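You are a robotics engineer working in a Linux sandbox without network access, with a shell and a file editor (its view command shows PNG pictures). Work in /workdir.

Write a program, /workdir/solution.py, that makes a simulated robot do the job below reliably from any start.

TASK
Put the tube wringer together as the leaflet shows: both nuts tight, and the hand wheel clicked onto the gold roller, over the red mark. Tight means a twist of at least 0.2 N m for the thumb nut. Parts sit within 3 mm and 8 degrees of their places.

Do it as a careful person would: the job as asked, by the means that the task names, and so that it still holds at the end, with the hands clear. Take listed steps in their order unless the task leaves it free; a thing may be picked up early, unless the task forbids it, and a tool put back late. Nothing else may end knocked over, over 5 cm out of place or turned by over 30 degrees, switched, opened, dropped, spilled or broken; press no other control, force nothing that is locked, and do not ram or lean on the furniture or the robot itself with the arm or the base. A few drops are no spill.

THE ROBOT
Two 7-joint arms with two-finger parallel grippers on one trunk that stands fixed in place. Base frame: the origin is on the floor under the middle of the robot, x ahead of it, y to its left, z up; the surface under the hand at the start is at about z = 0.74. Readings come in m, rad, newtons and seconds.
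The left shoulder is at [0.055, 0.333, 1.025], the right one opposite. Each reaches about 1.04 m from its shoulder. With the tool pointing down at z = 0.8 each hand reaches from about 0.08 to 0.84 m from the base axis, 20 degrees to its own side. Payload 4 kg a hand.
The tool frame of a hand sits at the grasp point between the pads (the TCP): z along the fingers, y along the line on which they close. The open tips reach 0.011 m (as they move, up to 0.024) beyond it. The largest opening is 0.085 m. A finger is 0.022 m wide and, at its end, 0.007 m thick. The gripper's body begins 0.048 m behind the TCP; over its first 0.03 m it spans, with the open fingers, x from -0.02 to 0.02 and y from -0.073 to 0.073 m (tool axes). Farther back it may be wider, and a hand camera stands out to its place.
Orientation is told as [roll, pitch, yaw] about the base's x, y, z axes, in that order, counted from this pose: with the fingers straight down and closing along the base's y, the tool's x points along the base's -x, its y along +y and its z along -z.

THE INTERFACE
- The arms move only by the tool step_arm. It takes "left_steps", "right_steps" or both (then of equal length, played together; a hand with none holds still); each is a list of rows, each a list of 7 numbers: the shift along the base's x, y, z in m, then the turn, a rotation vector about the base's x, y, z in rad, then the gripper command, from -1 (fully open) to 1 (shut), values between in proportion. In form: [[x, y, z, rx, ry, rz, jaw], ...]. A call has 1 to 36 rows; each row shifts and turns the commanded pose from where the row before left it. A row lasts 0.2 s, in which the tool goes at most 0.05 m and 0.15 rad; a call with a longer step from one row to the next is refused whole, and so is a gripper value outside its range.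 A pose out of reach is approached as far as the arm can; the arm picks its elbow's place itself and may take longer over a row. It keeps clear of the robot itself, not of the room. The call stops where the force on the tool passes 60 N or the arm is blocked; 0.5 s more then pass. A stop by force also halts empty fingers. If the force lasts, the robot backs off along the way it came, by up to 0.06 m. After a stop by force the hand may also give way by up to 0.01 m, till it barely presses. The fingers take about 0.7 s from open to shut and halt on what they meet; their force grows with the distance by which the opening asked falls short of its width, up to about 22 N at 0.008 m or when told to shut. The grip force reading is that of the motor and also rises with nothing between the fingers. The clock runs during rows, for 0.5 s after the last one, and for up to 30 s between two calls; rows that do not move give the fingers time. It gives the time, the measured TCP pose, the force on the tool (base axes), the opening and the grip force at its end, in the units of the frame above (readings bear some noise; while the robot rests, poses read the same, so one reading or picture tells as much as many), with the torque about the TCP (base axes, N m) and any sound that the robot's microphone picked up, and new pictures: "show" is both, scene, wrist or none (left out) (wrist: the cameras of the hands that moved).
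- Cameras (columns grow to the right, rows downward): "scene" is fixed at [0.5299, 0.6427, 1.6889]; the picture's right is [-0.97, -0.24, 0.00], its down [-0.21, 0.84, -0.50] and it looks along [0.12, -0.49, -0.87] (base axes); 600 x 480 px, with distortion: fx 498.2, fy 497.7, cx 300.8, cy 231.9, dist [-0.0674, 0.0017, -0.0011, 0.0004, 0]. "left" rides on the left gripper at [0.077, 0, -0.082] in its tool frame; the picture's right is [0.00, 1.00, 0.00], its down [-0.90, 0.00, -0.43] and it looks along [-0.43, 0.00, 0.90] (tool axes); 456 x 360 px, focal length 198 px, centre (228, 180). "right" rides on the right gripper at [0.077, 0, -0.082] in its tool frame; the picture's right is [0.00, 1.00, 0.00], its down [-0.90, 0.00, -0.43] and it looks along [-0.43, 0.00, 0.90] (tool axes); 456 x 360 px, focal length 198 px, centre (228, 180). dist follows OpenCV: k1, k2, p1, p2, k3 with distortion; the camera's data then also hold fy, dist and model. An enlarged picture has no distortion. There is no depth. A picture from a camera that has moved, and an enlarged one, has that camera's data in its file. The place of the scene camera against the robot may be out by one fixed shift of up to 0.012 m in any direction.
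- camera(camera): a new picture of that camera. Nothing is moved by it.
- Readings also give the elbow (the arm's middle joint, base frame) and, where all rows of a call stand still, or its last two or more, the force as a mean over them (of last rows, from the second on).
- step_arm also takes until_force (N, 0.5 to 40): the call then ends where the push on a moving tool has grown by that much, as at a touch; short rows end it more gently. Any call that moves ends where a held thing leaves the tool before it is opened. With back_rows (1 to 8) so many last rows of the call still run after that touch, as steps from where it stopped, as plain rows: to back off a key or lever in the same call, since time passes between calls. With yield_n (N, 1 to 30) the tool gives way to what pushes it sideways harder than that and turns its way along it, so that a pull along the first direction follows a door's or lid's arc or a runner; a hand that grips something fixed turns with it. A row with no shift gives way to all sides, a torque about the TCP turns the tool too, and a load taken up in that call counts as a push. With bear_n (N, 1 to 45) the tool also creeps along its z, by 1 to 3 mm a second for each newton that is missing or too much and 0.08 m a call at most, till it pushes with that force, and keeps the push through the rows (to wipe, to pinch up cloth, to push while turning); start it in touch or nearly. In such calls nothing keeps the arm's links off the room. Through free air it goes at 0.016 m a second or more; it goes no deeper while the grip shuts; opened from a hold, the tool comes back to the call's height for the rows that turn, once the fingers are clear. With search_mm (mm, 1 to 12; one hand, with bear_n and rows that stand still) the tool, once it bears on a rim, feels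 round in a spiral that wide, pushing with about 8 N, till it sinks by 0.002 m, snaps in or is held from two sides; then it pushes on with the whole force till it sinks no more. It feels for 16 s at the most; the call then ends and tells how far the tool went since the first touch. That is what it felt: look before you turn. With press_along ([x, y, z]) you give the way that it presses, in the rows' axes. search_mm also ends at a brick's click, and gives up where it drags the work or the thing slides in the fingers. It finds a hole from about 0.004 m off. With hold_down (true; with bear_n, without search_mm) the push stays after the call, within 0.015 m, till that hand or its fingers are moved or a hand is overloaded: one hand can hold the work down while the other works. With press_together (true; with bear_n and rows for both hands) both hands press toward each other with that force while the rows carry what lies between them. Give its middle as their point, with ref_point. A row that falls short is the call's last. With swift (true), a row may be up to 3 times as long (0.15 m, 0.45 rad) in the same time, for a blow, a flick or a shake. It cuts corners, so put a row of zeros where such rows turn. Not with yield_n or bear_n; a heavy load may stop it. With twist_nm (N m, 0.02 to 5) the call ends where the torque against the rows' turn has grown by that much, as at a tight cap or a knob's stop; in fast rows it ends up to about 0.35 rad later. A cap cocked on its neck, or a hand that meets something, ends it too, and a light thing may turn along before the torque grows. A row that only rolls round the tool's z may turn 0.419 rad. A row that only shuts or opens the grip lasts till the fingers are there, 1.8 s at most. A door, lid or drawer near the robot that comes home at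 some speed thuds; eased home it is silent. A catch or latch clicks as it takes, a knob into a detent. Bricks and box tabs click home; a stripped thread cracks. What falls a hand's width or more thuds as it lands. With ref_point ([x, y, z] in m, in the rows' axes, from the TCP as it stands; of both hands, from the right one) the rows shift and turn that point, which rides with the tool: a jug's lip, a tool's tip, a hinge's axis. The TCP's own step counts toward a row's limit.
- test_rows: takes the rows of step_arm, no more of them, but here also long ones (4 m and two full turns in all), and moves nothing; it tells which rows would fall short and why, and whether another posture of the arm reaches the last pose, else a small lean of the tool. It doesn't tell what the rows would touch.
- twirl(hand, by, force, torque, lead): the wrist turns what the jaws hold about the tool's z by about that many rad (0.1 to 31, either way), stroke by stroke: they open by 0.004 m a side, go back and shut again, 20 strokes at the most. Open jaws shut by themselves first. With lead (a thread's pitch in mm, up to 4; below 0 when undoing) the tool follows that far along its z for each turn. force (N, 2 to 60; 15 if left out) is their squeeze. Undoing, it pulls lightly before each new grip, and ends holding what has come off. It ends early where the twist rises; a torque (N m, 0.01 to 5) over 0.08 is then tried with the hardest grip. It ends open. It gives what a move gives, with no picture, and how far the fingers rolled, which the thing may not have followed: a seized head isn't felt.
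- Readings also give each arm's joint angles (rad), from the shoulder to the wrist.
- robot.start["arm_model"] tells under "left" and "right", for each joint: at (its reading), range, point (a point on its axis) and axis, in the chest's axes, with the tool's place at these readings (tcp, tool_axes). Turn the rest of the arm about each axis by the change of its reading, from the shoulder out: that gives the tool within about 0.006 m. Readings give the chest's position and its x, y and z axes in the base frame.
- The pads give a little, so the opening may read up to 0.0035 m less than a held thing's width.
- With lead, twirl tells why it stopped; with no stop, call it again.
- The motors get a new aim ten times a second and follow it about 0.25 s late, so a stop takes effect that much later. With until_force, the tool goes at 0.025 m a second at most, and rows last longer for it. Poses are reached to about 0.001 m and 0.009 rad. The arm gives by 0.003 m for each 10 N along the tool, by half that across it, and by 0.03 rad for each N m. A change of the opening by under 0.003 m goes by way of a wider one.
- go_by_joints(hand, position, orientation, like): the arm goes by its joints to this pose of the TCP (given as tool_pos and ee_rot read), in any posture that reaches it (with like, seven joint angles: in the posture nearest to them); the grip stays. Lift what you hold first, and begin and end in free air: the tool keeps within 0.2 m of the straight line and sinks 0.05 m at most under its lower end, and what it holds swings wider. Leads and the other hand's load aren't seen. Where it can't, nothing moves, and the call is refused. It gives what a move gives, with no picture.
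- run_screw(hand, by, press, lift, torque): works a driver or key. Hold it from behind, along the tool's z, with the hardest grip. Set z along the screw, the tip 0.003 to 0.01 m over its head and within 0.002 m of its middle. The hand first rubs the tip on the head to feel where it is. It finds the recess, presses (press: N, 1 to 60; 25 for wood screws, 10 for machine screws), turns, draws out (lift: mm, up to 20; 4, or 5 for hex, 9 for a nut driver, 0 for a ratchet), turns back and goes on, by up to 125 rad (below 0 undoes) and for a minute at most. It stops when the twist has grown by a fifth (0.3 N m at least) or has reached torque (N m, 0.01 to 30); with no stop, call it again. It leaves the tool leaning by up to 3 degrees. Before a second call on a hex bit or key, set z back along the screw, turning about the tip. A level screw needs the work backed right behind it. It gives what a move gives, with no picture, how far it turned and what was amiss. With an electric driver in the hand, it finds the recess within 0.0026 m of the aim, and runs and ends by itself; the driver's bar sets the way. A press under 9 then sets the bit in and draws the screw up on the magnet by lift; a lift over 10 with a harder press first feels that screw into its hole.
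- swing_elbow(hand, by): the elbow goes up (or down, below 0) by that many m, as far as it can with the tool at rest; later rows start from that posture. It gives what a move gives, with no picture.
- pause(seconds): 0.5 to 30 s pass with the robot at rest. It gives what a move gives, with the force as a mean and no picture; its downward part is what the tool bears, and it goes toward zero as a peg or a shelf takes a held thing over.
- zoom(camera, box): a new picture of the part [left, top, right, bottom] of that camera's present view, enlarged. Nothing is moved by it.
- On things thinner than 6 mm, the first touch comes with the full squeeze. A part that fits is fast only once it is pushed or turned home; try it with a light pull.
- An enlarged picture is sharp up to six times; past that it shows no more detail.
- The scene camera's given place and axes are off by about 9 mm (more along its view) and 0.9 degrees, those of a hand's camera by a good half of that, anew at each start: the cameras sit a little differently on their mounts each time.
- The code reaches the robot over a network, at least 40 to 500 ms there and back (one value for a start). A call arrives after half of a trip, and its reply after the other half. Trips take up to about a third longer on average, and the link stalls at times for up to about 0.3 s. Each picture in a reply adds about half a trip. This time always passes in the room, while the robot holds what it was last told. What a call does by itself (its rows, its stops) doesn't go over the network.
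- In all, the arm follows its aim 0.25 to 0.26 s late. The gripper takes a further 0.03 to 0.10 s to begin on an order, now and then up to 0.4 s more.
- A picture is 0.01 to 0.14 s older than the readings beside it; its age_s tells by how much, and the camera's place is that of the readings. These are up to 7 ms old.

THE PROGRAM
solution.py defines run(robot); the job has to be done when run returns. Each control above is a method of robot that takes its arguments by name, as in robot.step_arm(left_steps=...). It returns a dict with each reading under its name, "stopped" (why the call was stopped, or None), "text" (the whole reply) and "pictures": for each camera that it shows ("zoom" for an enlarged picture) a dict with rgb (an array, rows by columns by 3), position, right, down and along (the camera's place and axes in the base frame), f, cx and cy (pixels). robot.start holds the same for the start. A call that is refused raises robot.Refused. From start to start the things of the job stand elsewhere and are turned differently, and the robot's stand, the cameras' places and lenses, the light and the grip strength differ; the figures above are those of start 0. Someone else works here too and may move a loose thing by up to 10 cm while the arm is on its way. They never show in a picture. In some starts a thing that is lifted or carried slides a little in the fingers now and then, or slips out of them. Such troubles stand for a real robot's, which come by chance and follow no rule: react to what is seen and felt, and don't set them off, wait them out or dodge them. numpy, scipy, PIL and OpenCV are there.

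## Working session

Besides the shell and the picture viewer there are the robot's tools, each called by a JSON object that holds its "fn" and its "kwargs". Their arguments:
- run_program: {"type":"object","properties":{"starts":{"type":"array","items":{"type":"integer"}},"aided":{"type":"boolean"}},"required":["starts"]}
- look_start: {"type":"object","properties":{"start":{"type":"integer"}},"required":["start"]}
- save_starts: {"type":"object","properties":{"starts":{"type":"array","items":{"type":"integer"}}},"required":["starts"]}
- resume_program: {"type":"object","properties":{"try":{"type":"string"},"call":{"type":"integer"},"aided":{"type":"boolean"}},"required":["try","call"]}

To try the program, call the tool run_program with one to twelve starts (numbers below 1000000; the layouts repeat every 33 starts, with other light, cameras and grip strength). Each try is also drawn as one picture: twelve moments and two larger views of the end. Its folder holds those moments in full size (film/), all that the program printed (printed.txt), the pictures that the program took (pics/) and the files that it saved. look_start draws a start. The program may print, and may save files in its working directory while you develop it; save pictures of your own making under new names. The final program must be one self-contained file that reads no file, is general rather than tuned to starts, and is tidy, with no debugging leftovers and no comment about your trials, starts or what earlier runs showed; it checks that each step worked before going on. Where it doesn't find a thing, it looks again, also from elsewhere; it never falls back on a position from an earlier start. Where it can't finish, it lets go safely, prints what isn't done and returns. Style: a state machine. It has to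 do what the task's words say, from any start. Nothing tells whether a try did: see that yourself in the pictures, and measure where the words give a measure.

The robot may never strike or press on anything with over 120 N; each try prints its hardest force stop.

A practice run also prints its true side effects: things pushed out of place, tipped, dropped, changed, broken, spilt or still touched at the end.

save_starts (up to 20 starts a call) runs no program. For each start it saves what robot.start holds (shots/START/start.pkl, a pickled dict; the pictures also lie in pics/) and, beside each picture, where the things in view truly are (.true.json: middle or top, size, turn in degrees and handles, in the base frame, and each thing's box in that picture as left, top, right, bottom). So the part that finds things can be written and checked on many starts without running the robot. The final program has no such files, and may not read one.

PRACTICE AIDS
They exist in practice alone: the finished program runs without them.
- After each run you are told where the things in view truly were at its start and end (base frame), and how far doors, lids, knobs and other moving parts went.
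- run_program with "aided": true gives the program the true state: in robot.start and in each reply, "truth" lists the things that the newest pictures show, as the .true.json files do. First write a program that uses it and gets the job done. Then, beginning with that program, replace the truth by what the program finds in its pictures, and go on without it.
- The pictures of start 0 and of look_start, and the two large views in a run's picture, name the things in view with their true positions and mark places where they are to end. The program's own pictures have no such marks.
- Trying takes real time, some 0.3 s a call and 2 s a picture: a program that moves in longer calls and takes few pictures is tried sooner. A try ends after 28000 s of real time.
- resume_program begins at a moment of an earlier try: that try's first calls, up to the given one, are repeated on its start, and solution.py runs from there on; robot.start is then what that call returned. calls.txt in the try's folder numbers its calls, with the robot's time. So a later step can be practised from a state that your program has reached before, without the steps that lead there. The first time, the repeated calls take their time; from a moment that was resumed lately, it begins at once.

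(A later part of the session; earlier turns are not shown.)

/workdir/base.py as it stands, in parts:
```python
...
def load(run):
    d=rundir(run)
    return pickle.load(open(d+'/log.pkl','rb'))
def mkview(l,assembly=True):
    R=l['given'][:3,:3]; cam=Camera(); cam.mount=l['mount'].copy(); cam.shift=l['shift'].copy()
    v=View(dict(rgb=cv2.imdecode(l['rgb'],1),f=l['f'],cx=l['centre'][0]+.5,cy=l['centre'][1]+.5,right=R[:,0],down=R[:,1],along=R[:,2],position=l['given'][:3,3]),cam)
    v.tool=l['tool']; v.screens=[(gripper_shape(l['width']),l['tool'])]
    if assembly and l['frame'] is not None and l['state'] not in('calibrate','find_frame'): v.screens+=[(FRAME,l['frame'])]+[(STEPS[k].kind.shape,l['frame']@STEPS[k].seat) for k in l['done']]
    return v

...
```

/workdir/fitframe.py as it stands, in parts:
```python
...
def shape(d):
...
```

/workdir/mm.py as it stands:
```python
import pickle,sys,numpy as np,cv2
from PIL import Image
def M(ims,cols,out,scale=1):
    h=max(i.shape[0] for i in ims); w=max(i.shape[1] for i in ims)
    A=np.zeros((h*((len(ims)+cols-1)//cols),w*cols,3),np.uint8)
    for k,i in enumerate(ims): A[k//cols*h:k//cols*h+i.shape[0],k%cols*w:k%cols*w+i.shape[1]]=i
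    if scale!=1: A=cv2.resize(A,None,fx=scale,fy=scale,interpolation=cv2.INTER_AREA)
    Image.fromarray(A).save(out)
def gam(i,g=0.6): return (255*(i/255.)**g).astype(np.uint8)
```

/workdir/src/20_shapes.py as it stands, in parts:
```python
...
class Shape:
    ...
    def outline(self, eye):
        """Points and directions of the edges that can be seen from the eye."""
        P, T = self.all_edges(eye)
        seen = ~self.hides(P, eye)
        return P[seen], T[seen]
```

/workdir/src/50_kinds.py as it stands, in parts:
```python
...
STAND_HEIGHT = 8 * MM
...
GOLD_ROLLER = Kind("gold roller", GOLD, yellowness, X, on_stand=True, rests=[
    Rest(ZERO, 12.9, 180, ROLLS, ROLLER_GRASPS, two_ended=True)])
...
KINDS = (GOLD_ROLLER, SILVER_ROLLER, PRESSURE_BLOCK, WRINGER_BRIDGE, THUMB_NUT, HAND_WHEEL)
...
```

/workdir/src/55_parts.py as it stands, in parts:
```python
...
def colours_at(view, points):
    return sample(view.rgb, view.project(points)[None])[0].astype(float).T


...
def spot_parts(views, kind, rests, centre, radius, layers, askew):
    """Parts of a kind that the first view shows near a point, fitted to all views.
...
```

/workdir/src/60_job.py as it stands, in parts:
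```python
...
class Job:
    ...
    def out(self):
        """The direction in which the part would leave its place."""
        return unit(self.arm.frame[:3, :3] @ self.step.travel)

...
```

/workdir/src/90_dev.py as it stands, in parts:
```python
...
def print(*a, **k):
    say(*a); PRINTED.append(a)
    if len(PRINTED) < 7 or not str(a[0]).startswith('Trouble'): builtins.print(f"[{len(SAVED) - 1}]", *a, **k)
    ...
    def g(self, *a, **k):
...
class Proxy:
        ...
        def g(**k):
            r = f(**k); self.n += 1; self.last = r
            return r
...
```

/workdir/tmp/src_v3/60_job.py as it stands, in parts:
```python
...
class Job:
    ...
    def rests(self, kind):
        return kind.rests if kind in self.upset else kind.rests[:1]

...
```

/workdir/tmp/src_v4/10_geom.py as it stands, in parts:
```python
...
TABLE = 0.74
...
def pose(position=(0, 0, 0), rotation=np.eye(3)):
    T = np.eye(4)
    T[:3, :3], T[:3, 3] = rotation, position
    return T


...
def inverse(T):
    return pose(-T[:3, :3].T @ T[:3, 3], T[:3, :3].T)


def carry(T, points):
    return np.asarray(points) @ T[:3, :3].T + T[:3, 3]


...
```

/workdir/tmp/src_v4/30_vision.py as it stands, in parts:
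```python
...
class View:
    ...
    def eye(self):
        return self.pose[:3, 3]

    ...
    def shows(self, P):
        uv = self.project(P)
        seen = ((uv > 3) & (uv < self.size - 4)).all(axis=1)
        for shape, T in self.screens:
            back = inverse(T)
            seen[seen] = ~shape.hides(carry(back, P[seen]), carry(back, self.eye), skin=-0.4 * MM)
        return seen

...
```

View /workdir/tmp/a.png

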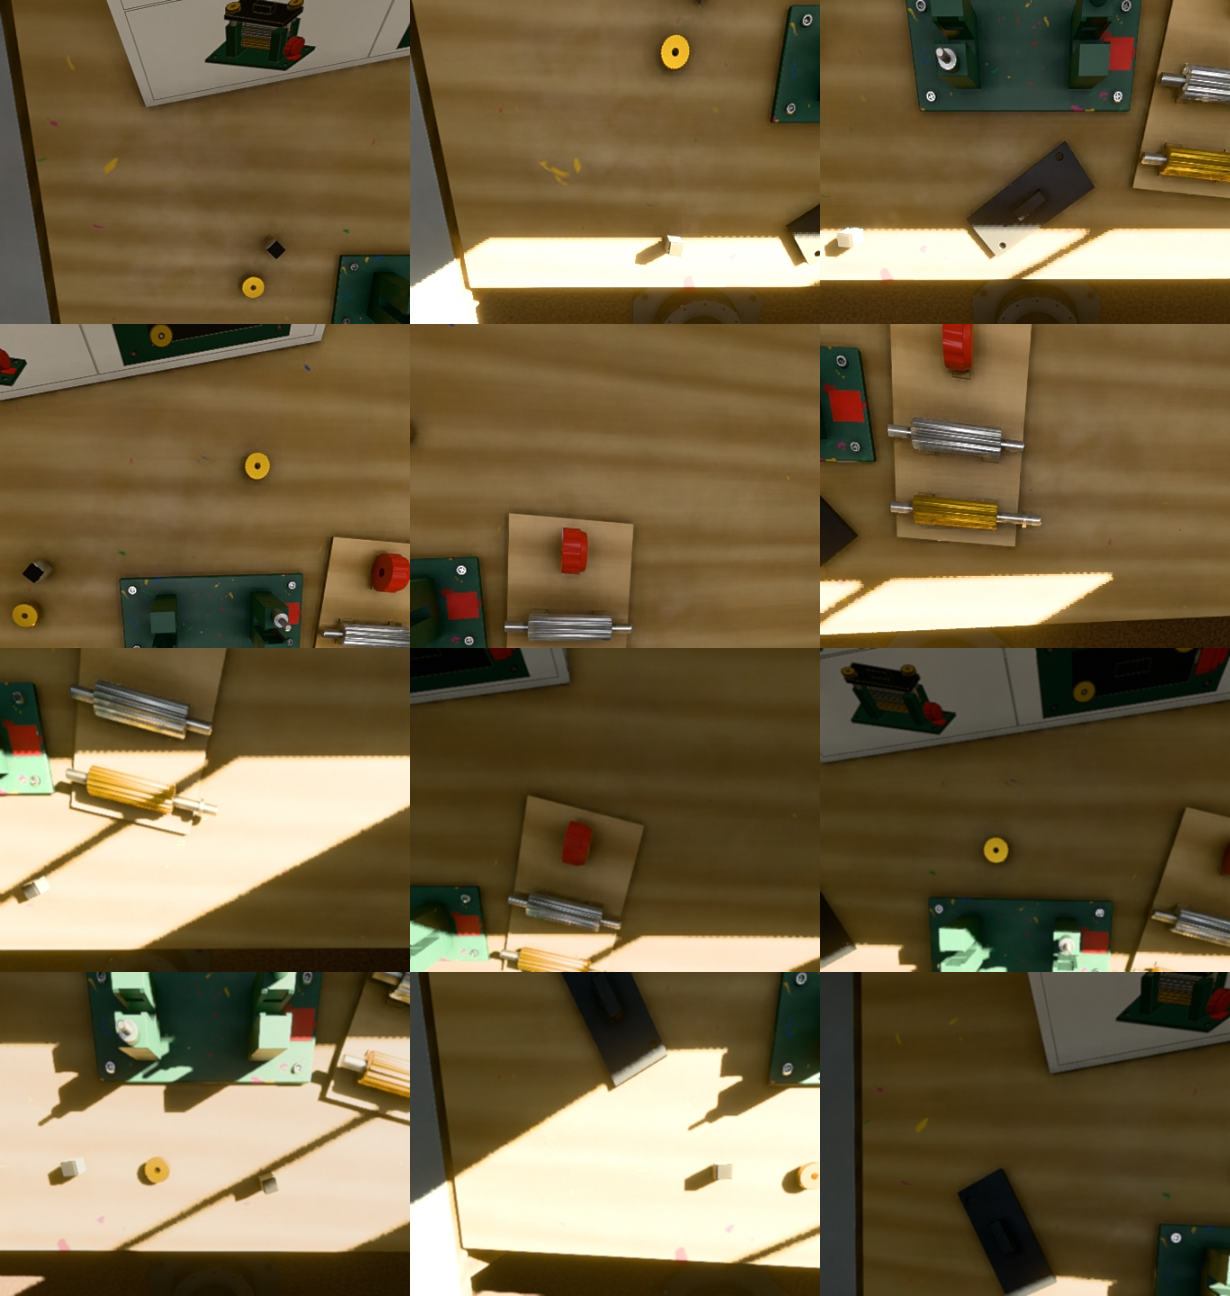

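```bash
cd /workdir && export OMP_NUM_THREADS=1 OPENBLAS_NUM_THREADS=1 && cat > sun2.py <<'E'
from base import *
import multiprocessing as mp
cv2.setNumThreads(1)
def glare(view, shape, T, level):
    P = carry(T, shape.outline(carry(inverse(T), view.eye))[0]); P = P[view.shows(P)]
    return np.mean(colours_at(view, P)[1] > level)
def one(a):
    run,i=a
    l=load(run)[i]; v=mkview(l); out=[]
    if (v.rgb[...,1]>235).mean()<0.03: return []
    mid=np.array(v.size)/2; ray=v.pose[:3,:3]@np.r_[(mid-v.centre)/v.f,1]; target=v.eye+ray*(TABLE+0.01-v.eye[2])/ray[2]
    for K in KINDS:
        true=[t for t in l['truth'] if K.name in t['name'] and t['centre'][2]<0.78]
        if l['state']!='survey' and not any(np.linalg.norm(t['centre'][:2]-target[:2])<0.03 for t in true): continue
        for p in spot_parts([v],K,K.rests[:1],target,0.2 if l['state']=='survey' else 0.03,[(0, STAND_HEIGHT)[::-1 if K.on_stand else 1]],False):
            d=min([np.linalg.norm(t['centre'][:2]-p.pose[:2,3]) for t in true] or [1]); g=[glare(v,K.shape,p.pose,x) for x in (225,240,248)]
            ok=d<(0.016 if K is GOLD_ROLLER else 0.006)
            if g[0]>0.1 and (ok or p.score+0.3*g[1]>0.5): out.append(f"{run}:{i} {l['state']} {K.name} {'TRUE ' if ok else 'ghost'} {p.score:.2f} glare {np.round(g,2)} {p.pose[:3,3]}")
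    return out
jobs=[(r,i) for r in ('18:75','14:16','14:10','14:6','15:39') for i,l in enumerate(load(r)) if l['state'] in('survey','approach') and l['truth']]
with mp.Pool(2) as P:
    for r in P.imap(one,jobs):
        for x in r: print(x)
E
time python3 sun2.py | cut -c1-130
```

```text
18:75:6 survey silver roller ghost 0.39 glare [0.67 0.65 0.61] [0.4993 0.1431 0.7609]
18:75:6 survey silver roller ghost 0.38 glare [0.67 0.64 0.63] [0.4972 0.1388 0.7529]
18:75:6 survey pressure block ghost 0.40 glare [0.61 0.59 0.55] [0.4772 0.4482 0.755 ]
18:75:6 survey pressure block ghost 0.40 glare [0.62 0.58 0.57] [0.4799 0.4444 0.763 ]
18:75:6 survey pressure block ghost 0.28 glare [0.9  0.88 0.87] [0.4858 0.0931 0.755 ]
18:75:6 survey pressure block ghost 0.28 glare [0.9  0.88 0.87] [0.4886 0.0974 0.763 ]
18:75:6 survey bridge ghost 0.41 glare [0.79 0.62 0.61] [0.4806 0.3166 0.74  ]
18:75:6 survey bridge ghost 0.44 glare [0.82 0.8  0.79] [0.4812 0.3174 0.748 ]
18:75:6 survey bridge ghost 0.40 glare [0.78 0.66 0.62] [0.4787 0.3804 0.74  ]
18:75:6 survey bridge ghost 0.44 glare [0.83 0.62 0.6 ] [0.4807 0.3764 0.748 ]
18:75:6 survey bridge ghost 0.39 glare [0.79 0.72 0.64] [0.4794 0.1491 0.74  ]
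18:75:6 survey bridge ghost 0.42 glare [0.83 0.71 0.67] [0.481  0.1515 0.748 ]
18:75:6 survey hand wheel ghost 0.45 glare [0.25 0.22 0.18] [0.5074 0.0838 0.7688]
18:75:6 survey hand wheel ghost 0.46 glare [0.24 0.17 0.15] [0.5049 0.0796 0.7608]
18:75:6 survey hand wheel ghost 0.36 glare [0.6  0.5  0.46] [0.4913 0.2335 0.7688]
18:75:6 survey hand wheel ghost 0.38 glare [0.55 0.47 0.39] [0.4885 0.2329 0.7608]
18:75:7 survey silver roller ghost 0.45 glare [0.57 0.46 0.38] [0.4841 0.0213 0.7609]
18:75:7 survey silver roller ghost 0.43 glare [0.53 0.48 0.42] [0.4787 0.0247 0.7529]
18:75:7 survey bridge ghost 0.37 glare [0.66 0.62 0.6 ] [0.4806 0.1511 0.74  ]
18:75:7 survey bridge ghost 0.38 glare [0.72 0.66 0.57] [0.4815 0.151  0.748 ]
18:75:7 survey bridge ghost 0.35 glare [0.64 0.64 0.63] [ 0.4803 -0.1252  0.74  ]
18:75:7 survey bridge ghost 0.38 glare [0.8  0.67 0.62] [ 0.481 -0.125  0.748]
18:75:7 survey thumb nut ghost 0.44 glare [0.35 0.24 0.19] [0.496  0.2278 0.747 ]
18:75:7 survey thumb nut ghost 0.44 glare [0.33 0.23 0.17] [0.4983 0.2236 0.755 ]
18:75:10 survey silver roller ghost 0.41 glare [0.66 0.64 0.62] [ 0.4665 -0.0574  0.7609]
18:75:10 survey silver roller ghost 0.41 glare [0.68 0.65 0.62] [ 0.4635 -0.0556  0.7529]
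18:75:10 survey bridge ghost 0.37 glare [0.64 0.62 0.61] [ 0.48   -0.1374  0.74  ]
18:75:10 survey bridge ghost 0.37 glare [0.74 0.63 0.62] [ 0.4807 -0.139   0.748 ]
18:75:10 survey bridge ghost 0.36 glare [0.57 0.54 0.52] [ 0.4801 -0.2062  0.74  ]
18:75:10 survey bridge ghost 0.37 glare [0.66 0.53 0.52] [ 0.4812 -0.2061  0.748 ]
18:75:29 survey silver roller ghost 0.46 glare [0.49 0.44 0.4 ] [0.4845 0.0203 0.7609]
18:75:29 survey silver roller ghost 0.44 glare [0.55 0.5  0.44] [0.4793 0.0244 0.7529]
18:75:29 survey bridge ghost 0.37 glare [0.64 0.6  0.57] [0.481  0.1532 0.74  ]
18:75:29 survey bridge ghost 0.37 glare [0.62 0.58 0.56] [0.4828 0.1516 0.748 ]
18:75:30 survey silver roller ghost 0.45 glare [0.49 0.47 0.45] [0.4104 0.4502 0.7609]
18:75:30 survey silver roller ghost 0.45 glare [0.49 0.48 0.46] [0.4084 0.4543 0.7529]
18:75:30 survey silver roller ghost 0.37 glare [0.74 0.69 0.68] [0.464  0.238  0.7609]
18:75:30 survey silver roller ghost 0.37 glare [0.74 0.69 0.68] [0.4616 0.2372 0.7529]
18:75:30 survey pressure block ghost 0.31 glare [0.78 0.73 0.72] [0.4901 0.425  0.755 ]
18:75:30 survey pressure block ghost 0.31 glare [0.78 0.74 0.72] [0.4913 0.4212 0.763 ]
18:75:30 survey bridge ghost 0.46 glare [0.62 0.61 0.61] [0.4803 0.3161 0.74  ]
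18:75:30 survey bridge ghost 0.46 glare [0.62 0.61 0.61] [0.4812 0.3163 0.748 ]
18:75:30 survey bridge ghost 0.42 glare [0.59 0.58 0.58] [0.4801 0.3808 0.74  ]
18:75:30 survey bridge ghost 0.42 glare [0.59 0.59 0.58] [0.481  0.3767 0.748 ]
18:75:30 survey bridge ghost 0.41 glare [0.56 0.51 0.5 ] [0.4805 0.2352 0.74  ]
18:75:30 survey bridge ghost 0.41 glare [0.56 0.51 0.51] [0.4813 0.2352 0.748 ]
18:75:30 survey hand wheel ghost 0.42 glare [0.51 0.38 0.32] [0.4996 0.2371 0.7688]
18:75:30 survey hand wheel ghost 0.43 glare [0.5  0.36 0.3 ] [0.4983 0.2363 0.7608]
18:75:30 survey hand wheel ghost 0.44 glare [0.33 0.32 0.3 ] [0.4475 0.4121 0.7688]
18:75:30 survey hand wheel ghost 0.44 glare [0.31 0.3  0.28] [0.4446 0.4159 0.7608]
18:75:41 survey silver roller ghost 0.43 glare [0.47 0.41 0.22] [0.4827 0.0199 0.7609]
18:75:41 survey silver roller ghost 0.43 glare [0.51 0.42 0.24] [0.4785 0.0227 0.7529]
18:75:41 survey bridge ghost 0.36 glare [0.62 0.58 0.46] [0.4807 0.1518 0.74  ]
18:75:41 survey bridge ghost 0.36 glare [0.65 0.52 0.39] [0.4818 0.1483 0.748 ]
18:75:42 survey silver roller ghost 0.36 glare [0.74 0.7  0.33] [0.4633 0.2568 0.7609]
18:75:42 survey silver roller ghost 0.35 glare [0.74 0.72 0.36] [0.4612 0.2565 0.7529]
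18:75:42 survey silver roller ghost 0.35 glare [0.67 0.64 0.32] [0.4951 0.3651 0.7609]
18:75:42 survey silver roller ghost 0.35 glare [0.68 0.64 0.31] [0.4945 0.3687 0.7529]
18:75:42 survey pressure block TRUE  0.54 glare [0.28 0.11 0.01] [0.5011 0.2117 0.755 ]
18:75:42 survey pressure block TRUE  0.55 glare [0.12 0.05 0.  ] [0.5033 0.2118 0.763 ]
18:75:42 survey bridge ghost 0.45 glare [0.63 0.62 0.42] [0.4797 0.3166 0.74  ]
18:75:42 survey bridge ghost 0.45 glare [0.63 0.62 0.43] [0.4802 0.3159 0.748 ]
18:75:42 survey bridge ghost 0.41 glare [0.59 0.58 0.38] [0.4793 0.3795 0.74  ]
18:75:42 survey bridge ghost 0.41 glare [0.59 0.58 0.35] [0.4797 0.3745 0.748 ]
18:75:42 survey bridge ghost 0.40 glare [0.52 0.49 0.34] [0.4796 0.2331 0.74  ]
18:75:42 survey bridge ghost 0.40 glare [0.52 0.49 0.34] [0.4801 0.2329 0.748 ]
18:75:42 survey hand wheel ghost 0.42 glare [0.6  0.52 0.3 ] [0.4857 0.2355 0.7688]
18:75:42 survey hand wheel ghost 0.44 glare [0.5  0.42 0.26] [0.4884 0.2308 0.7608]
18:75:48 approach pressure block ghost 0.41 glare [0.48 0.4  0.35] [0.5037 0.2403 0.755 ]
18:75:48 approach pressure block ghost 0.41 glare [0.52 0.43 0.4 ] [0.5058 0.237  0.763 ]
18:75:48 approach pressure block TRUE  0.39 glare [0.68 0.63 0.53] [0.5013 0.212  0.755 ]
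18:75:48 approach pressure block TRUE  0.37 glare [0.67 0.59 0.51] [0.5034 0.209  0.763 ]
18:75:49 approach pressure block ghost 0.35 glare [0.75 0.65 0.58] [0.4877 0.2135 0.755 ]
18:75:49 approach pressure block ghost 0.35 glare [0.69 0.62 0.56] [0.4924 0.2129 0.763 ]
18:75:52 survey silver roller ghost 0.44 glare [0.51 0.47 0.4 ] [0.4803 0.0263 0.7609]
18:75:52 survey silver roller ghost 0.45 glare [0.54 0.47 0.41] [0.478  0.025  0.7529]
18:75:52 survey bridge ghost 0.37 glare [0.75 0.66 0.61] [0.4798 0.1541 0.74  ]
18:75:52 survey bridge ghost 0.40 glare [0.78 0.74 0.59] [0.48   0.1503 0.748 ]
18:75:52 survey bridge ghost 0.36 glare [0.65 0.64 0.63] [ 0.4802 -0.1247  0.74  ]
18:75:52 survey bridge ghost 0.39 glare [0.8  0.69 0.62] [ 0.4809 -0.1242  0.748 ]
18:75:52 survey thumb nut ghost 0.44 glare [0.41 0.27 0.21] [0.4954 0.2276 0.747 ]
18:75:52 survey thumb nut ghost 0.45 glare [0.39 0.24 0.18] [0.4976 0.2236 0.755 ]
18:75:55 survey silver roller ghost 0.43 glare [0.66 0.64 0.63] [ 0.4661 -0.055   0.7609]
18:75:55 survey silver roller ghost 0.44 glare [0.69 0.68 0.66] [ 0.4632 -0.0561  0.7529]
18:75:55 survey silver roller ghost 0.43 glare [0.53 0.5  0.49] [ 0.4821 -0.2484  0.7609]
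18:75:55 survey silver roller ghost 0.43 glare [0.56 0.53 0.5 ] [ 0.4796 -0.2501  0.7529]
18:75:55 survey bridge ghost 0.41 glare [0.68 0.63 0.63] [ 0.4798 -0.1379  0.74  ]
18:75:55 survey bridge ghost 0.41 glare [0.78 0.68 0.63] [ 0.4808 -0.1401  0.748 ]
18:75:55 survey bridge ghost 0.40 glare [0.65 0.57 0.55] [ 0.4795 -0.2021  0.74  ]
18:75:55 survey bridge ghost 0.41 glare [0.74 0.68 0.56] [ 0.4805 -0.2008  0.748 ]
18:75:61 approach pressure block TRUE  0.61 glare [0.15 0.   0.  ] [0.5021 0.2116 0.755 ]
18:75:61 approach pressure block ghost 0.50 glare [0.17 0.01 0.  ] [0.5088 0.1984 0.763 ]
18:75:63 approach pressure block TRUE  0.52 glare [0.2 0.  0. ] [0.5022 0.2155 0.763 ]
18:75:63 approach pressure block ghost 0.50 glare [0.27 0.   0.  ] [0.501  0.1988 0.755 ]
18:75:63 approach pressure block ghost 0.52 glare [0.29 0.   0.  ] [0.5013 0.2026 0.763 ]
18:75:65 approach bridge TRUE  0.84 glare [0.1  0.06 0.  ] [0.5351 0.0203 0.74  ]
18:75:66 approach bridge TRUE  0.61 glare [0.11 0.1  0.1 ] [0.5349 0.0198 0.748 ]
14:16:5 survey gold roller TRUE  0.72 glare [0.24 0.05 0.01] [ 0.6248 -0.1559  0.7609]
14:16:5 survey gold roller TRUE  0.67 glare [0.16 0.03 0.02] [ 0.6244 -0.155   0.7529]
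14:16:5 survey silver roller ghost 0.46 glare [0.39 0.26 0.1 ] [ 0.6438 -0.0872  0.7609]
14:16:5 survey silver roller ghost 0.47 glare [0.38 0.28 0.11] [ 0.6442 -0.0839  0.7529]
14:16:5 survey pressure block ghost 0.43 glare [0.73 0.44 0.39] [ 0.6466 -0.0726  0.755 ]
14:16:5 survey pressure block ghost 0.44 glare [0.7  0.52 0.49] [ 0.6463 -0.071   0.763 ]
14:16:5 survey thumb nut ghost 0.50 glare [0.27 0.03 0.  ] [ 0.522 -0.026  0.747]
14:16:5 survey thumb nut ghost 0.49 glare [0.29 0.05 0.02] [ 0.5241 -0.0305  0.755 ]
14:16:9 survey silver roller ghost 0.39 glare [0.38 0.38 0.37] [0.4902 0.4516 0.7609]
14:16:9 survey silver roller ghost 0.39 glare [0.38 0.38 0.36] [0.4889 0.4567 0.7529]
14:16:9 survey pressure block TRUE  0.60 glare [0.41 0.35 0.19] [0.5441 0.1574 0.755 ]
14:16:9 survey pressure block TRUE  0.58 glare [0.43 0.38 0.29] [0.5446 0.1585 0.763 ]
14:16:9 survey thumb nut ghost 0.69 glare [0.36 0.24 0.14] [0.5364 0.0879 0.747 ]
14:16:9 survey thumb nut ghost 0.68 glare [0.41 0.27 0.16] [0.5371 0.0907 0.755 ]
14:16:9 survey thumb nut TRUE  0.56 glare [0.26 0.01 0.  ] [0.5413 0.0728 0.747 ]
14:16:9 survey thumb nut TRUE  0.56 glare [0.29 0.01 0.  ] [0.5419 0.0758 0.755 ]
14:16:12 approach gold roller TRUE  0.61 glare [0.38 0.14 0.03] [ 0.6243 -0.1557  0.7609]
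14:16:12 approach gold roller TRUE  0.60 glare [0.39 0.21 0.03] [ 0.6228 -0.1576  0.7529]
14:16:21 survey pressure block TRUE  0.59 glare [0.42 0.11 0.  ] [0.544  0.1577 0.755 ]
14:16:21 survey pressure block TRUE  0.58 glare [0.44 0.16 0.  ] [0.5442 0.1596 0.763 ]
14:16:21 survey pressure block ghost 0.46 glare [0.43 0.23 0.  ] [0.5335 0.1884 0.755 ]
14:16:21 survey pressure block ghost 0.46 glare [0.47 0.25 0.  ] [0.5339 0.1901 0.763 ]
14:16:30 survey silver roller ghost 0.42 glare [0.41 0.38 0.37] [0.4979 0.4285 0.7609]
14:16:30 survey silver roller ghost 0.42 glare [0.43 0.41 0.38] [0.4952 0.4316 0.7529]
14:16:30 survey silver roller ghost 0.44 glare [0.25 0.24 0.24] [0.4881 0.4559 0.7609]
14:16:30 survey silver roller ghost 0.43 glare [0.3  0.26 0.25] [0.486  0.4586 0.7529]
14:16:30 survey pressure block ghost 0.49 glare [0.36 0.31 0.28] [0.5204 0.4535 0.755 ]
14:16:30 survey pressure block ghost 0.48 glare [0.37 0.32 0.28] [0.5218 0.4506 0.763 ]
14:16:30 survey thumb nut ghost 0.40 glare [0.42 0.41 0.39] [0.5321 0.1813 0.747 ]
14:16:30 survey thumb nut ghost 0.40 glare [0.42 0.42 0.4 ] [0.5335 0.1841 0.755 ]
14:16:30 survey thumb nut ghost 0.46 glare [0.33 0.31 0.3 ] [0.5393 0.1681 0.747 ]
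14:16:30 survey thumb nut ghost 0.45 glare [0.35 0.32 0.3 ] [0.5402 0.1718 0.755 ]
14:16:31 survey gold roller ghost 0.44 glare [0.59 0.57 0.54] [0.6093 0.0204 0.7609]
14:16:31 survey gold roller ghost 0.43 glare [0.57 0.56 0.55] [0.6099 0.0211 0.7529]
14:16:31 survey gold roller ghost 0.41 glare [0.6  0.46 0.36] [ 0.5372 -0.0399  0.7609]
14:16:31 survey gold roller ghost 0.42 glare [0.56 0.42 0.34] [ 0.5356 -0.0405  0.7529]
14:16:31 survey silver roller ghost 0.61 glare [0.1  0.09 0.08] [0.6424 0.0244 0.7609]
14:16:31 survey silver roller ghost 0.40 glare [0.63 0.61 0.6 ] [0.4887 0.0228 0.7609]
14:16:31 survey silver roller ghost 0.41 glare [0.66 0.63 0.57] [0.4825 0.0316 0.7529]
14:16:31 survey thumb nut TRUE  0.97 glare [0.22 0.01 0.  ] [0.5411 0.074  0.747 ]
14:16:31 survey thumb nut TRUE  0.96 glare [0.36 0.03 0.  ] [0.5422 0.0723 0.755 ]
14:16:31 survey thumb nut ghost 0.51 glare [0.4  0.31 0.28] [0.5382 0.1748 0.747 ]
14:16:31 survey thumb nut ghost 0.51 glare [0.42 0.32 0.3 ] [0.5396 0.1712 0.755 ]
14:16:31 survey thumb nut ghost 0.50 glare [0.2  0.16 0.12] [ 0.6655 -0.0573  0.755 ]
14:16:31 survey hand wheel ghost 0.67 glare [0.12 0.   0.  ] [0.6669 0.0512 0.7608]
14:16:33 survey silver roller ghost 0.30 glare [0.72 0.69 0.  ] [ 0.6421 -0.399   0.7609]
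14:16:34 survey gold roller ghost 0.35 glare [0.7  0.59 0.52] [ 0.5987 -0.1686  0.7609]
14:16:34 survey gold roller ghost 0.37 glare [0.67 0.6  0.55] [ 0.5961 -0.1606  0.7529]
14:16:34 survey silver roller ghost 0.41 glare [0.64 0.61 0.6 ] [ 0.6349 -0.4218  0.7609]
14:16:34 survey silver roller ghost 0.40 glare [0.63 0.61 0.6 ] [ 0.637  -0.4266  0.7529]
14:16:34 survey pressure block ghost 0.59 glare [0.5  0.48 0.43] [ 0.6118 -0.1099  0.755 ]
14:16:34 survey pressure block ghost 0.58 glare [0.5  0.43 0.4 ] [ 0.6107 -0.1135  0.763 ]
14:16:34 survey pressure block ghost 0.55 glare [0.47 0.4  0.38] [ 0.5943 -0.1829  0.755 ]
14:16:34 survey pressure block ghost 0.55 glare [0.48 0.45 0.41] [ 0.5938 -0.1845  0.763 ]
14:16:34 survey pressure block ghost 0.53 glare [0.52 0.45 0.4 ] [ 0.6075 -0.1283  0.755 ]
14:16:34 survey pressure block ghost 0.54 glare [0.51 0.48 0.45] [ 0.6066 -0.1313  0.763 ]
14:16:34 survey bridge ghost 0.37 glare [0.66 0.61 0.59] [ 0.6302 -0.1608  0.74  ]
14:16:34 survey bridge ghost 0.37 glare [0.67 0.63 0.61] [ 0.6283 -0.1619  0.748 ]
14:16:34 survey thumb nut ghost 0.44 glare [0.31 0.26 0.19] [ 0.5891 -0.1213  0.747 ]
14:16:34 survey thumb nut ghost 0.45 glare [0.31 0.27 0.22] [ 0.5885 -0.1243  0.755 ]
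14:16:34 survey hand wheel ghost 0.41 glare [0.51 0.49 0.46] [ 0.5883 -0.1135  0.7688]
14:16:34 survey hand wheel ghost 0.42 glare [0.49 0.47 0.42] [ 0.5891 -0.1108  0.7608]
14:16:36 survey silver roller ghost 0.38 glare [0.46 0.45 0.4 ] [0.4877 0.4543 0.7609]
14:16:36 survey silver roller ghost 0.38 glare [0.46 0.44 0.39] [0.4861 0.4583 0.7529]
14:16:36 survey pressure block TRUE  0.60 glare [0.48 0.35 0.24] [0.545  0.1581 0.755 ]
14:16:36 survey pressure block TRUE  0.57 glare [0.54 0.43 0.27] [0.5465 0.1608 0.763 ]
14:16:36 survey pressure block ghost 0.42 glare [0.54 0.41 0.22] [0.5197 0.4492 0.755 ]
14:16:36 survey pressure block ghost 0.41 glare [0.54 0.41 0.22] [0.5215 0.4454 0.763 ]
14:16:36 survey pressure block ghost 0.32 glare [0.79 0.66 0.16] [0.6431 0.182  0.755 ]
14:16:36 survey pressure block ghost 0.31 glare [0.8  0.68 0.15] [0.6422 0.1847 0.763 ]
14:16:36 survey bridge TRUE  0.71 glare [0.17 0.02 0.  ] [0.6904 0.2713 0.74  ]
14:16:36 survey bridge TRUE  0.69 glare [0.21 0.05 0.  ] [0.6899 0.2715 0.748 ]
14:16:36 survey thumb nut ghost 0.63 glare [0.33 0.19 0.18] [0.5386 0.0899 0.747 ]
14:16:36 survey thumb nut ghost 0.63 glare [0.41 0.2  0.18] [0.5402 0.0937 0.755 ]
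14:16:36 survey thumb nut TRUE  0.63 glare [0.3  0.01 0.  ] [0.5419 0.073  0.747 ]
14:16:36 survey thumb nut TRUE  0.63 glare [0.32 0.04 0.  ] [0.5433 0.0773 0.755 ]
14:16:39 survey thumb nut ghost 0.50 glare [0.37 0.12 0.1 ] [ 0.6427 -0.086   0.747 ]
14:16:39 survey thumb nut ghost 0.51 glare [0.39 0.13 0.1 ] [ 0.6439 -0.0872  0.755 ]
14:16:40 survey gold roller ghost 0.42 glare [0.49 0.47 0.44] [ 0.563  -0.1051  0.7609]
< truncated lines 177-331 >
...ghost 0.41 glare [0.61 0.56 0.52] [ 0.517  -0.5137  0.7609]
14:10:17 survey silver roller ghost 0.41 glare [0.61 0.58 0.54] [ 0.5172 -0.5172  0.7529]
14:10:17 survey pressure block ghost 0.43 glare [0.52 0.48 0.45] [ 0.5273 -0.2869  0.755 ]
14:10:17 survey pressure block ghost 0.39 glare [0.66 0.6  0.54] [ 0.527  -0.2912  0.763 ]
14:10:17 survey pressure block ghost 0.33 glare [0.91 0.89 0.88] [ 0.5016 -0.3029  0.755 ]
14:10:17 survey pressure block ghost 0.33 glare [0.91 0.89 0.88] [ 0.5022 -0.3033  0.763 ]
14:10:17 survey thumb nut TRUE  0.84 glare [0.22 0.01 0.  ] [ 0.4351 -0.1541  0.747 ]
14:10:17 survey thumb nut TRUE  0.85 glare [0.2 0.  0. ] [ 0.4368 -0.1573  0.755 ]
14:10:17 survey thumb nut ghost 0.47 glare [0.38 0.27 0.17] [ 0.5301 -0.2172  0.747 ]
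14:10:17 survey thumb nut ghost 0.46 glare [0.41 0.34 0.23] [ 0.5297 -0.2195  0.755 ]
14:10:17 survey hand wheel ghost 0.52 glare [0.41 0.34 0.25] [ 0.5325 -0.2171  0.7688]
14:10:17 survey hand wheel ghost 0.53 glare [0.4  0.3  0.19] [ 0.5326 -0.2168  0.7608]
14:10:18 survey silver roller ghost 0.36 glare [0.68 0.59 0.55] [ 0.5296 -0.3275  0.7609]
14:10:18 survey silver roller ghost 0.41 glare [0.73 0.68 0.64] [ 0.5236 -0.3294  0.7529]
14:10:18 survey silver roller ghost 0.37 glare [0.66 0.62 0.59] [ 0.5277 -0.2422  0.7609]
14:10:18 survey silver roller ghost 0.39 glare [0.66 0.62 0.58] [ 0.524  -0.2395  0.7529]
14:10:18 survey thumb nut ghost 0.53 glare [0.3  0.25 0.19] [ 0.5057 -0.1857  0.747 ]
14:10:20 survey pressure block ghost 0.60 glare [0.33 0.19 0.1 ] [ 0.5264 -0.1584  0.755 ]
14:10:20 survey pressure block ghost 0.58 glare [0.34 0.2  0.12] [ 0.5258 -0.1558  0.763 ]
14:10:20 survey pressure block ghost 0.48 glare [0.12 0.07 0.02] [ 0.5405 -0.1562  0.763 ]
14:10:20 survey thumb nut ghost 0.67 glare [0.38 0.   0.  ] [ 0.4315 -0.1446  0.747 ]
14:10:20 survey thumb nut ghost 0.67 glare [0.4  0.01 0.  ] [ 0.433  -0.1424  0.755 ]
14:10:20 survey thumb nut TRUE  0.68 glare [0.2 0.  0. ] [ 0.4358 -0.1548  0.747 ]
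14:10:20 survey thumb nut TRUE  0.69 glare [0.34 0.   0.  ] [ 0.4371 -0.1523  0.755 ]
14:10:21 survey silver roller ghost 0.35 glare [0.59 0.49 0.43] [0.3883 0.0701 0.7609]
14:10:21 survey silver roller ghost 0.35 glare [0.59 0.51 0.43] [0.3838 0.0692 0.7529]
14:10:27 approach gold roller TRUE  0.75 glare [0.12 0.09 0.06] [ 0.5529 -0.2032  0.7609]
14:10:27 approach gold roller TRUE  0.67 glare [0.14 0.1  0.06] [ 0.5506 -0.2021  0.7529]
14:10:31 approach gold roller TRUE  0.74 glare [0.17 0.12 0.11] [ 0.5525 -0.2031  0.7609]
14:10:31 approach gold roller TRUE  0.65 glare [0.2  0.14 0.12] [ 0.5499 -0.2018  0.7529]
14:6:7 survey silver roller ghost 0.41 glare [0.84 0.78 0.72] [ 0.423  -0.082   0.7609]
14:6:7 survey silver roller ghost 0.42 glare [0.75 0.69 0.66] [ 0.4234 -0.0856  0.7529]
14:6:7 survey silver roller ghost 0.42 glare [0.66 0.59 0.55] [ 0.3864 -0.0468  0.7609]
14:6:7 survey silver roller ghost 0.42 glare [0.63 0.55 0.53] [ 0.3829 -0.047   0.7529]
14:6:7 survey pressure block ghost 0.48 glare [0.59 0.48 0.46] [ 0.4608 -0.1169  0.755 ]
14:6:7 survey pressure block ghost 0.48 glare [0.58 0.5  0.47] [ 0.4615 -0.1137  0.763 ]
14:6:7 survey bridge ghost 0.35 glare [0.7  0.68 0.66] [ 0.3957 -0.0818  0.74  ]
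14:6:7 survey bridge ghost 0.35 glare [0.68 0.67 0.65] [ 0.3967 -0.0793  0.748 ]
14:6:7 survey thumb nut ghost 0.38 glare [0.72 0.7  0.69] [ 0.4407 -0.1301  0.747 ]
14:6:7 survey thumb nut ghost 0.38 glare [0.73 0.72 0.7 ] [ 0.4418 -0.1265  0.755 ]
14:6:7 survey thumb nut ghost 0.39 glare [0.52 0.46 0.41] [ 0.4411 -0.15    0.747 ]
14:6:7 survey thumb nut ghost 0.38 glare [0.52 0.47 0.45] [ 0.4429 -0.1482  0.755 ]
14:6:10 survey gold roller TRUE  0.74 glare [0.25 0.14 0.08] [ 0.4716 -0.1981  0.7609]
14:6:10 survey gold roller TRUE  0.67 glare [0.34 0.2  0.13] [ 0.4704 -0.1984  0.7529]
14:6:10 survey silver roller ghost 0.42 glare [0.6  0.59 0.58] [ 0.3689 -0.0699  0.7609]
14:6:10 survey silver roller ghost 0.43 glare [0.6  0.59 0.59] [ 0.3653 -0.0662  0.7529]
14:6:10 survey silver roller ghost 0.43 glare [0.76 0.71 0.68] [ 0.4236 -0.0937  0.7609]
14:6:10 survey silver roller ghost 0.42 glare [0.76 0.71 0.7 ] [ 0.4224 -0.0918  0.7529]
14:6:10 survey pressure block ghost 0.47 glare [0.6  0.53 0.51] [ 0.4403 -0.1556  0.755 ]
14:6:10 survey pressure block ghost 0.46 glare [0.59 0.53 0.49] [ 0.442  -0.1568  0.763 ]
14:6:10 survey pressure block ghost 0.51 glare [0.54 0.47 0.4 ] [ 0.4623 -0.1319  0.755 ]
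14:6:10 survey pressure block ghost 0.50 glare [0.44 0.41 0.39] [ 0.4634 -0.1316  0.763 ]
14:6:10 survey bridge ghost 0.35 glare [0.83 0.83 0.83] [ 0.4394 -0.3242  0.74  ]
14:6:10 survey bridge ghost 0.35 glare [0.84 0.84 0.83] [ 0.4405 -0.3198  0.748 ]
14:6:10 survey bridge ghost 0.32 glare [0.68 0.64 0.61] [ 0.3965 -0.0864  0.74  ]
14:6:10 survey bridge ghost 0.32 glare [0.67 0.62 0.61] [ 0.4004 -0.091   0.748 ]
14:6:10 survey thumb nut ghost 0.48 glare [0.56 0.35 0.2 ] [ 0.4584 -0.1701  0.747 ]
14:6:10 survey thumb nut ghost 0.49 glare [0.53 0.36 0.2 ] [ 0.4605 -0.1709  0.755 ]
14:6:11 approach gold roller TRUE  0.67 glare [0.31 0.22 0.13] [ 0.471  -0.1979  0.7609]
14:6:11 approach gold roller TRUE  0.61 glare [0.52 0.44 0.35] [ 0.4704 -0.1986  0.7529]
14:6:12 approach gold roller TRUE  0.68 glare [0.16 0.13 0.11] [ 0.4698 -0.1986  0.7609]
14:6:12 approach gold roller TRUE  0.67 glare [0.22 0.19 0.17] [ 0.4702 -0.1966  0.7529]
14:6:19 survey pressure block ghost 0.51 glare [0.57 0.5  0.39] [ 0.4654 -0.1352  0.755 ]
14:6:19 survey pressure block ghost 0.51 glare [0.58 0.49 0.38] [ 0.466  -0.1314  0.763 ]
14:6:19 survey thumb nut ghost 0.40 glare [0.46 0.39 0.35] [0.2895 0.0424 0.747 ]
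14:6:19 survey thumb nut ghost 0.39 glare [0.46 0.4  0.36] [0.2937 0.0424 0.755 ]
14:6:22 survey gold roller ghost 0.46 glare [0.2  0.15 0.13] [ 0.4805 -0.2969  0.7609]
14:6:22 survey silver roller ghost 0.43 glare [0.81 0.75 0.71] [ 0.4597 -0.1799  0.7609]
14:6:22 survey silver roller ghost 0.43 glare [0.8  0.76 0.71] [ 0.4591 -0.1789  0.7529]
14:6:22 survey silver roller ghost 0.38 glare [0.84 0.79 0.77] [ 0.4601 -0.2266  0.7609]
14:6:22 survey silver roller ghost 0.38 glare [0.84 0.79 0.76] [ 0.4595 -0.2298  0.7529]
14:6:22 survey pressure block ghost 0.43 glare [0.71 0.51 0.45] [ 0.4653 -0.147   0.755 ]
14:6:22 survey pressure block ghost 0.42 glare [0.69 0.52 0.45] [ 0.4659 -0.148   0.763 ]
14:6:22 survey bridge ghost 0.42 glare [0.8  0.69 0.63] [ 0.4442 -0.206   0.74  ]
14:6:22 survey bridge ghost 0.42 glare [0.8  0.69 0.64] [ 0.4447 -0.2065  0.748 ]
14:6:22 survey bridge ghost 0.40 glare [0.77 0.67 0.64] [ 0.4402 -0.4384  0.74  ]
14:6:22 survey bridge ghost 0.40 glare [0.77 0.68 0.65] [ 0.4408 -0.4318  0.748 ]
14:6:39 survey silver roller ghost 0.37 glare [0.68 0.66 0.65] [ 0.3662 -0.0703  0.7609]
14:6:39 survey silver roller ghost 0.37 glare [0.67 0.66 0.65] [ 0.363  -0.0706  0.7529]
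14:6:39 survey pressure block ghost 0.47 glare [0.63 0.6  0.58] [ 0.4613 -0.1161  0.755 ]
14:6:39 survey pressure block ghost 0.47 glare [0.62 0.59 0.57] [ 0.4621 -0.1128  0.763 ]
14:6:39 survey bridge ghost 0.34 glare [0.73 0.71 0.68] [ 0.4022 -0.088   0.74  ]
14:6:39 survey bridge ghost 0.33 glare [0.71 0.7  0.68] [ 0.4037 -0.086   0.748 ]
14:6:42 survey gold roller ghost 0.46 glare [0.17 0.15 0.05] [ 0.4854 -0.1746  0.7609]
14:6:42 survey gold roller ghost 0.46 glare [0.17 0.16 0.09] [ 0.4844 -0.173   0.7529]
14:6:42 survey silver roller ghost 0.43 glare [0.83 0.82 0.76] [ 0.4602 -0.1809  0.7609]
14:6:42 survey silver roller ghost 0.43 glare [0.85 0.81 0.78] [ 0.459  -0.1798  0.7529]
14:6:42 survey silver roller ghost 0.42 glare [0.58 0.58 0.57] [ 0.3687 -0.0696  0.7609]
14:6:42 survey silver roller ghost 0.43 glare [0.6  0.59 0.58] [ 0.3652 -0.0665  0.7529]
14:6:42 survey pressure block ghost 0.46 glare [0.59 0.52 0.5 ] [ 0.4666 -0.15    0.755 ]
14:6:42 survey pressure block ghost 0.46 glare [0.58 0.51 0.5 ] [ 0.4676 -0.1513  0.763 ]
14:6:42 survey bridge ghost 0.39 glare [0.78 0.77 0.75] [ 0.4438 -0.2055  0.74  ]
14:6:42 survey bridge ghost 0.39 glare [0.77 0.77 0.75] [ 0.4448 -0.207   0.748 ]
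14:6:42 survey bridge ghost 0.36 glare [0.84 0.83 0.83] [ 0.4392 -0.3253  0.74  ]
14:6:42 survey bridge ghost 0.35 glare [0.84 0.84 0.84] [ 0.4403 -0.3196  0.748 ]
14:6:48 survey gold roller ghost 0.46 glare [0.2  0.17 0.13] [ 0.4801 -0.2968  0.7609]
14:6:48 survey gold roller ghost 0.46 glare [0.19 0.15 0.12] [ 0.4795 -0.2989  0.7529]
14:6:48 survey silver roller ghost 0.44 glare [0.8  0.76 0.7 ] [ 0.4594 -0.18    0.7609]
14:6:48 survey silver roller ghost 0.43 glare [0.81 0.75 0.7 ] [ 0.4589 -0.1777  0.7529]
14:6:48 survey silver roller ghost 0.38 glare [0.84 0.77 0.75] [ 0.4599 -0.2313  0.7609]
14:6:48 survey silver roller ghost 0.38 glare [0.84 0.78 0.75] [ 0.4592 -0.2338  0.7529]
14:6:48 survey pressure block ghost 0.42 glare [0.63 0.59 0.49] [ 0.4649 -0.1473  0.755 ]
14:6:48 survey pressure block ghost 0.42 glare [0.62 0.55 0.5 ] [ 0.4656 -0.1481  0.763 ]
14:6:48 survey bridge ghost 0.42 glare [0.8  0.72 0.67] [ 0.4437 -0.2059  0.74  ]
14:6:48 survey bridge ghost 0.42 glare [0.81 0.71 0.67] [ 0.4443 -0.2059  0.748 ]
14:6:48 survey bridge ghost 0.37 glare [0.83 0.76 0.71] [ 0.4396 -0.3242  0.74  ]
14:6:48 survey bridge ghost 0.36 glare [0.83 0.75 0.71] [ 0.4403 -0.3219  0.748 ]
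14:6:48 survey hand wheel ghost 0.50 glare [0.1  0.07 0.05] [ 0.5333 -0.2064  0.7608]
14:6:51 survey pressure block ghost 0.49 glare [0.52 0.43 0.34] [ 0.4649 -0.1378  0.755 ]
14:6:51 survey pressure block ghost 0.49 glare [0.52 0.43 0.35] [ 0.4655 -0.135   0.763 ]
14:6:51 survey bridge ghost 0.35 glare [0.72 0.7  0.63] [ 0.402  -0.0884  0.74  ]
14:6:51 survey bridge ghost 0.35 glare [0.7  0.7  0.65] [ 0.4026 -0.0861  0.748 ]
14:6:54 survey gold roller ghost 0.49 glare [0.22 0.16 0.12] [ 0.4792 -0.2987  0.7609]
14:6:54 survey gold roller ghost 0.49 glare [0.2  0.15 0.11] [ 0.4788 -0.298   0.7529]
14:6:54 survey silver roller TRUE  0.78 glare [0.12 0.08 0.07] [ 0.5321 -0.1818  0.7529]
14:6:54 survey silver roller ghost 0.45 glare [0.89 0.82 0.75] [ 0.4584 -0.1834  0.7609]
14:6:54 survey silver roller ghost 0.45 glare [0.89 0.84 0.76] [ 0.4579 -0.1817  0.7529]
14:6:54 survey silver roller ghost 0.42 glare [0.73 0.67 0.66] [ 0.4546 -0.4508  0.7609]
14:6:54 survey silver roller ghost 0.42 glare [0.75 0.7  0.68] [ 0.454  -0.4553  0.7529]
14:6:54 survey pressure block ghost 0.52 glare [0.61 0.51 0.48] [ 0.4598 -0.4831  0.755 ]
14:6:54 survey pressure block ghost 0.52 glare [0.62 0.52 0.47] [ 0.4604 -0.4783  0.763 ]
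14:6:54 survey bridge ghost 0.40 glare [0.78 0.7  0.65] [ 0.439  -0.4392  0.74  ]
14:6:54 survey bridge ghost 0.40 glare [0.78 0.69 0.66] [ 0.4395 -0.4343  0.748 ]
14:6:54 survey bridge ghost 0.39 glare [0.83 0.75 0.7 ] [ 0.4388 -0.3232  0.74  ]
14:6:54 survey bridge ghost 0.39 glare [0.83 0.75 0.71] [ 0.4393 -0.3227  0.748 ]
14:6:54 survey hand wheel ghost 0.52 glare [0.12 0.05 0.05] [ 0.5335 -0.2062  0.7688]
14:6:54 survey hand wheel ghost 0.53 glare [0.15 0.08 0.06] [ 0.5342 -0.2037  0.7608]
14:6:57 survey silver roller ghost 0.36 glare [0.56 0.54 0.53] [ 0.3913 -0.0481  0.7609]
14:6:57 survey silver roller ghost 0.42 glare [0.72 0.62 0.6 ] [ 0.3873 -0.0517  0.7529]
14:6:57 survey bridge ghost 0.34 glare [0.73 0.72 0.68] [ 0.4017 -0.0877  0.74  ]
14:6:57 survey bridge ghost 0.33 glare [0.71 0.71 0.68] [ 0.4036 -0.0861  0.748 ]
14:6:60 survey silver roller ghost 0.46 glare [0.84 0.77 0.67] [ 0.4604 -0.1803  0.7609]
14:6:60 survey silver roller ghost 0.45 glare [0.83 0.71 0.62] [ 0.4593 -0.1801  0.7529]
14:6:60 survey silver roller ghost 0.42 glare [0.6  0.6  0.59] [ 0.3686 -0.0698  0.7609]
14:6:60 survey silver roller ghost 0.42 glare [0.61 0.59 0.58] [ 0.365  -0.065   0.7529]
14:6:60 survey pressure block ghost 0.44 glare [0.53 0.46 0.43] [ 0.467  -0.1482  0.755 ]
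14:6:60 survey pressure block ghost 0.45 glare [0.51 0.45 0.41] [ 0.4681 -0.1497  0.763 ]
14:6:60 survey bridge ghost 0.39 glare [0.78 0.7  0.63] [ 0.4438 -0.2056  0.74  ]
14:6:60 survey bridge ghost 0.38 glare [0.79 0.69 0.62] [ 0.4448 -0.2052  0.748 ]
14:6:60 survey bridge ghost 0.35 glare [0.84 0.83 0.83] [ 0.4393 -0.3211  0.74  ]
14:6:60 survey bridge ghost 0.35 glare [0.84 0.84 0.83] [ 0.4404 -0.3205  0.748 ]
15:39:10 survey gold roller ghost 0.42 glare [0.48 0.47 0.45] [ 0.4013 -0.2222  0.7609]
15:39:10 survey gold roller ghost 0.43 glare [0.46 0.45 0.43] [ 0.3963 -0.2186  0.7529]
15:39:10 survey silver roller ghost 0.44 glare [0.55 0.52 0.5 ] [ 0.3689 -0.2111  0.7609]
15:39:10 survey silver roller ghost 0.44 glare [0.56 0.53 0.5 ] [ 0.3652 -0.2114  0.7529]
15:39:10 survey silver roller ghost 0.40 glare [0.44 0.39 0.34] [ 0.4258 -0.2146  0.7609]
15:39:10 survey silver roller ghost 0.39 glare [0.44 0.4  0.33] [ 0.4245 -0.2157  0.7529]
15:39:10 survey pressure block ghost 0.51 glare [0.44 0.36 0.3 ] [ 0.4405 -0.1552  0.755 ]
15:39:10 survey pressure block ghost 0.51 glare [0.44 0.35 0.3 ] [ 0.4422 -0.1565  0.763 ]
15:39:33 survey silver roller ghost 0.40 glare [0.54 0.53 0.51] [0.3808 0.2922 0.7609]
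15:39:33 survey silver roller ghost 0.39 glare [0.56 0.54 0.53] [0.3783 0.2914 0.7529]
15:39:33 survey silver roller ghost 0.37 glare [0.75 0.73 0.73] [0.4405 0.1078 0.7609]
15:39:33 survey silver roller ghost 0.37 glare [0.74 0.74 0.73] [0.4393 0.1033 0.7529]
15:39:33 survey silver roller ghost 0.34 glare [0.76 0.72 0.71] [0.3687 0.244  0.7609]
15:39:33 survey silver roller ghost 0.34 glare [0.76 0.71 0.7 ] [0.3652 0.2405 0.7529]
15:39:33 survey pressure block ghost 0.37 glare [0.53 0.46 0.45] [0.4463 0.1525 0.755 ]
15:39:34 survey pressure block ghost 0.46 glare [0.29 0.24 0.19] [ 0.4501 -0.1383  0.755 ]
15:39:34 survey pressure block ghost 0.46 glare [0.29 0.24 0.21] [ 0.451  -0.1343  0.763 ]
15:39:34 survey bridge ghost 0.35 glare [0.64 0.64 0.64] [ 0.4231 -0.0707  0.74  ]
15:39:34 survey bridge ghost 0.35 glare [0.64 0.64 0.64] [ 0.4242 -0.0667  0.748 ]
15:39:34 survey bridge ghost 0.32 glare [0.68 0.65 0.62] [ 0.4263 -0.1575  0.74  ]
15:39:34 survey bridge ghost 0.32 glare [0.68 0.65 0.63] [ 0.4273 -0.1542  0.748 ]
15:39:34 survey bridge ghost 0.34 glare [0.64 0.63 0.63] [ 0.4231 -0.0046  0.74  ]
15:39:34 survey bridge ghost 0.34 glare [0.64 0.63 0.63] [ 0.4241 -0.0048  0.748 ]
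15:39:34 survey thumb nut ghost 0.33 glare [0.66 0.62 0.59] [ 0.4384 -0.1288  0.747 ]
15:39:34 survey thumb nut ghost 0.32 glare [0.67 0.62 0.6 ] [ 0.4395 -0.1248  0.755 ]
15:39:37 survey silver roller ghost 0.43 glare [0.55 0.52 0.48] [ 0.3677 -0.2142  0.7609]
15:39:37 survey silver roller ghost 0.43 glare [0.55 0.52 0.48] [ 0.3644 -0.2138  0.7529]
15:39:37 survey silver roller ghost 0.33 glare [0.77 0.76 0.75] [ 0.3678 -0.2872  0.7609]
15:39:37 survey silver roller ghost 0.33 glare [0.76 0.75 0.74] [ 0.3646 -0.2887  0.7529]
15:39:37 survey pressure block ghost 0.44 glare [0.38 0.35 0.32] [ 0.4496 -0.1519  0.755 ]
15:39:37 survey pressure block ghost 0.36 glare [0.7  0.58 0.38] [ 0.4473 -0.1535  0.763 ]
real	6m53.005s
user	13m21.575s
sys	0m6.196s
```

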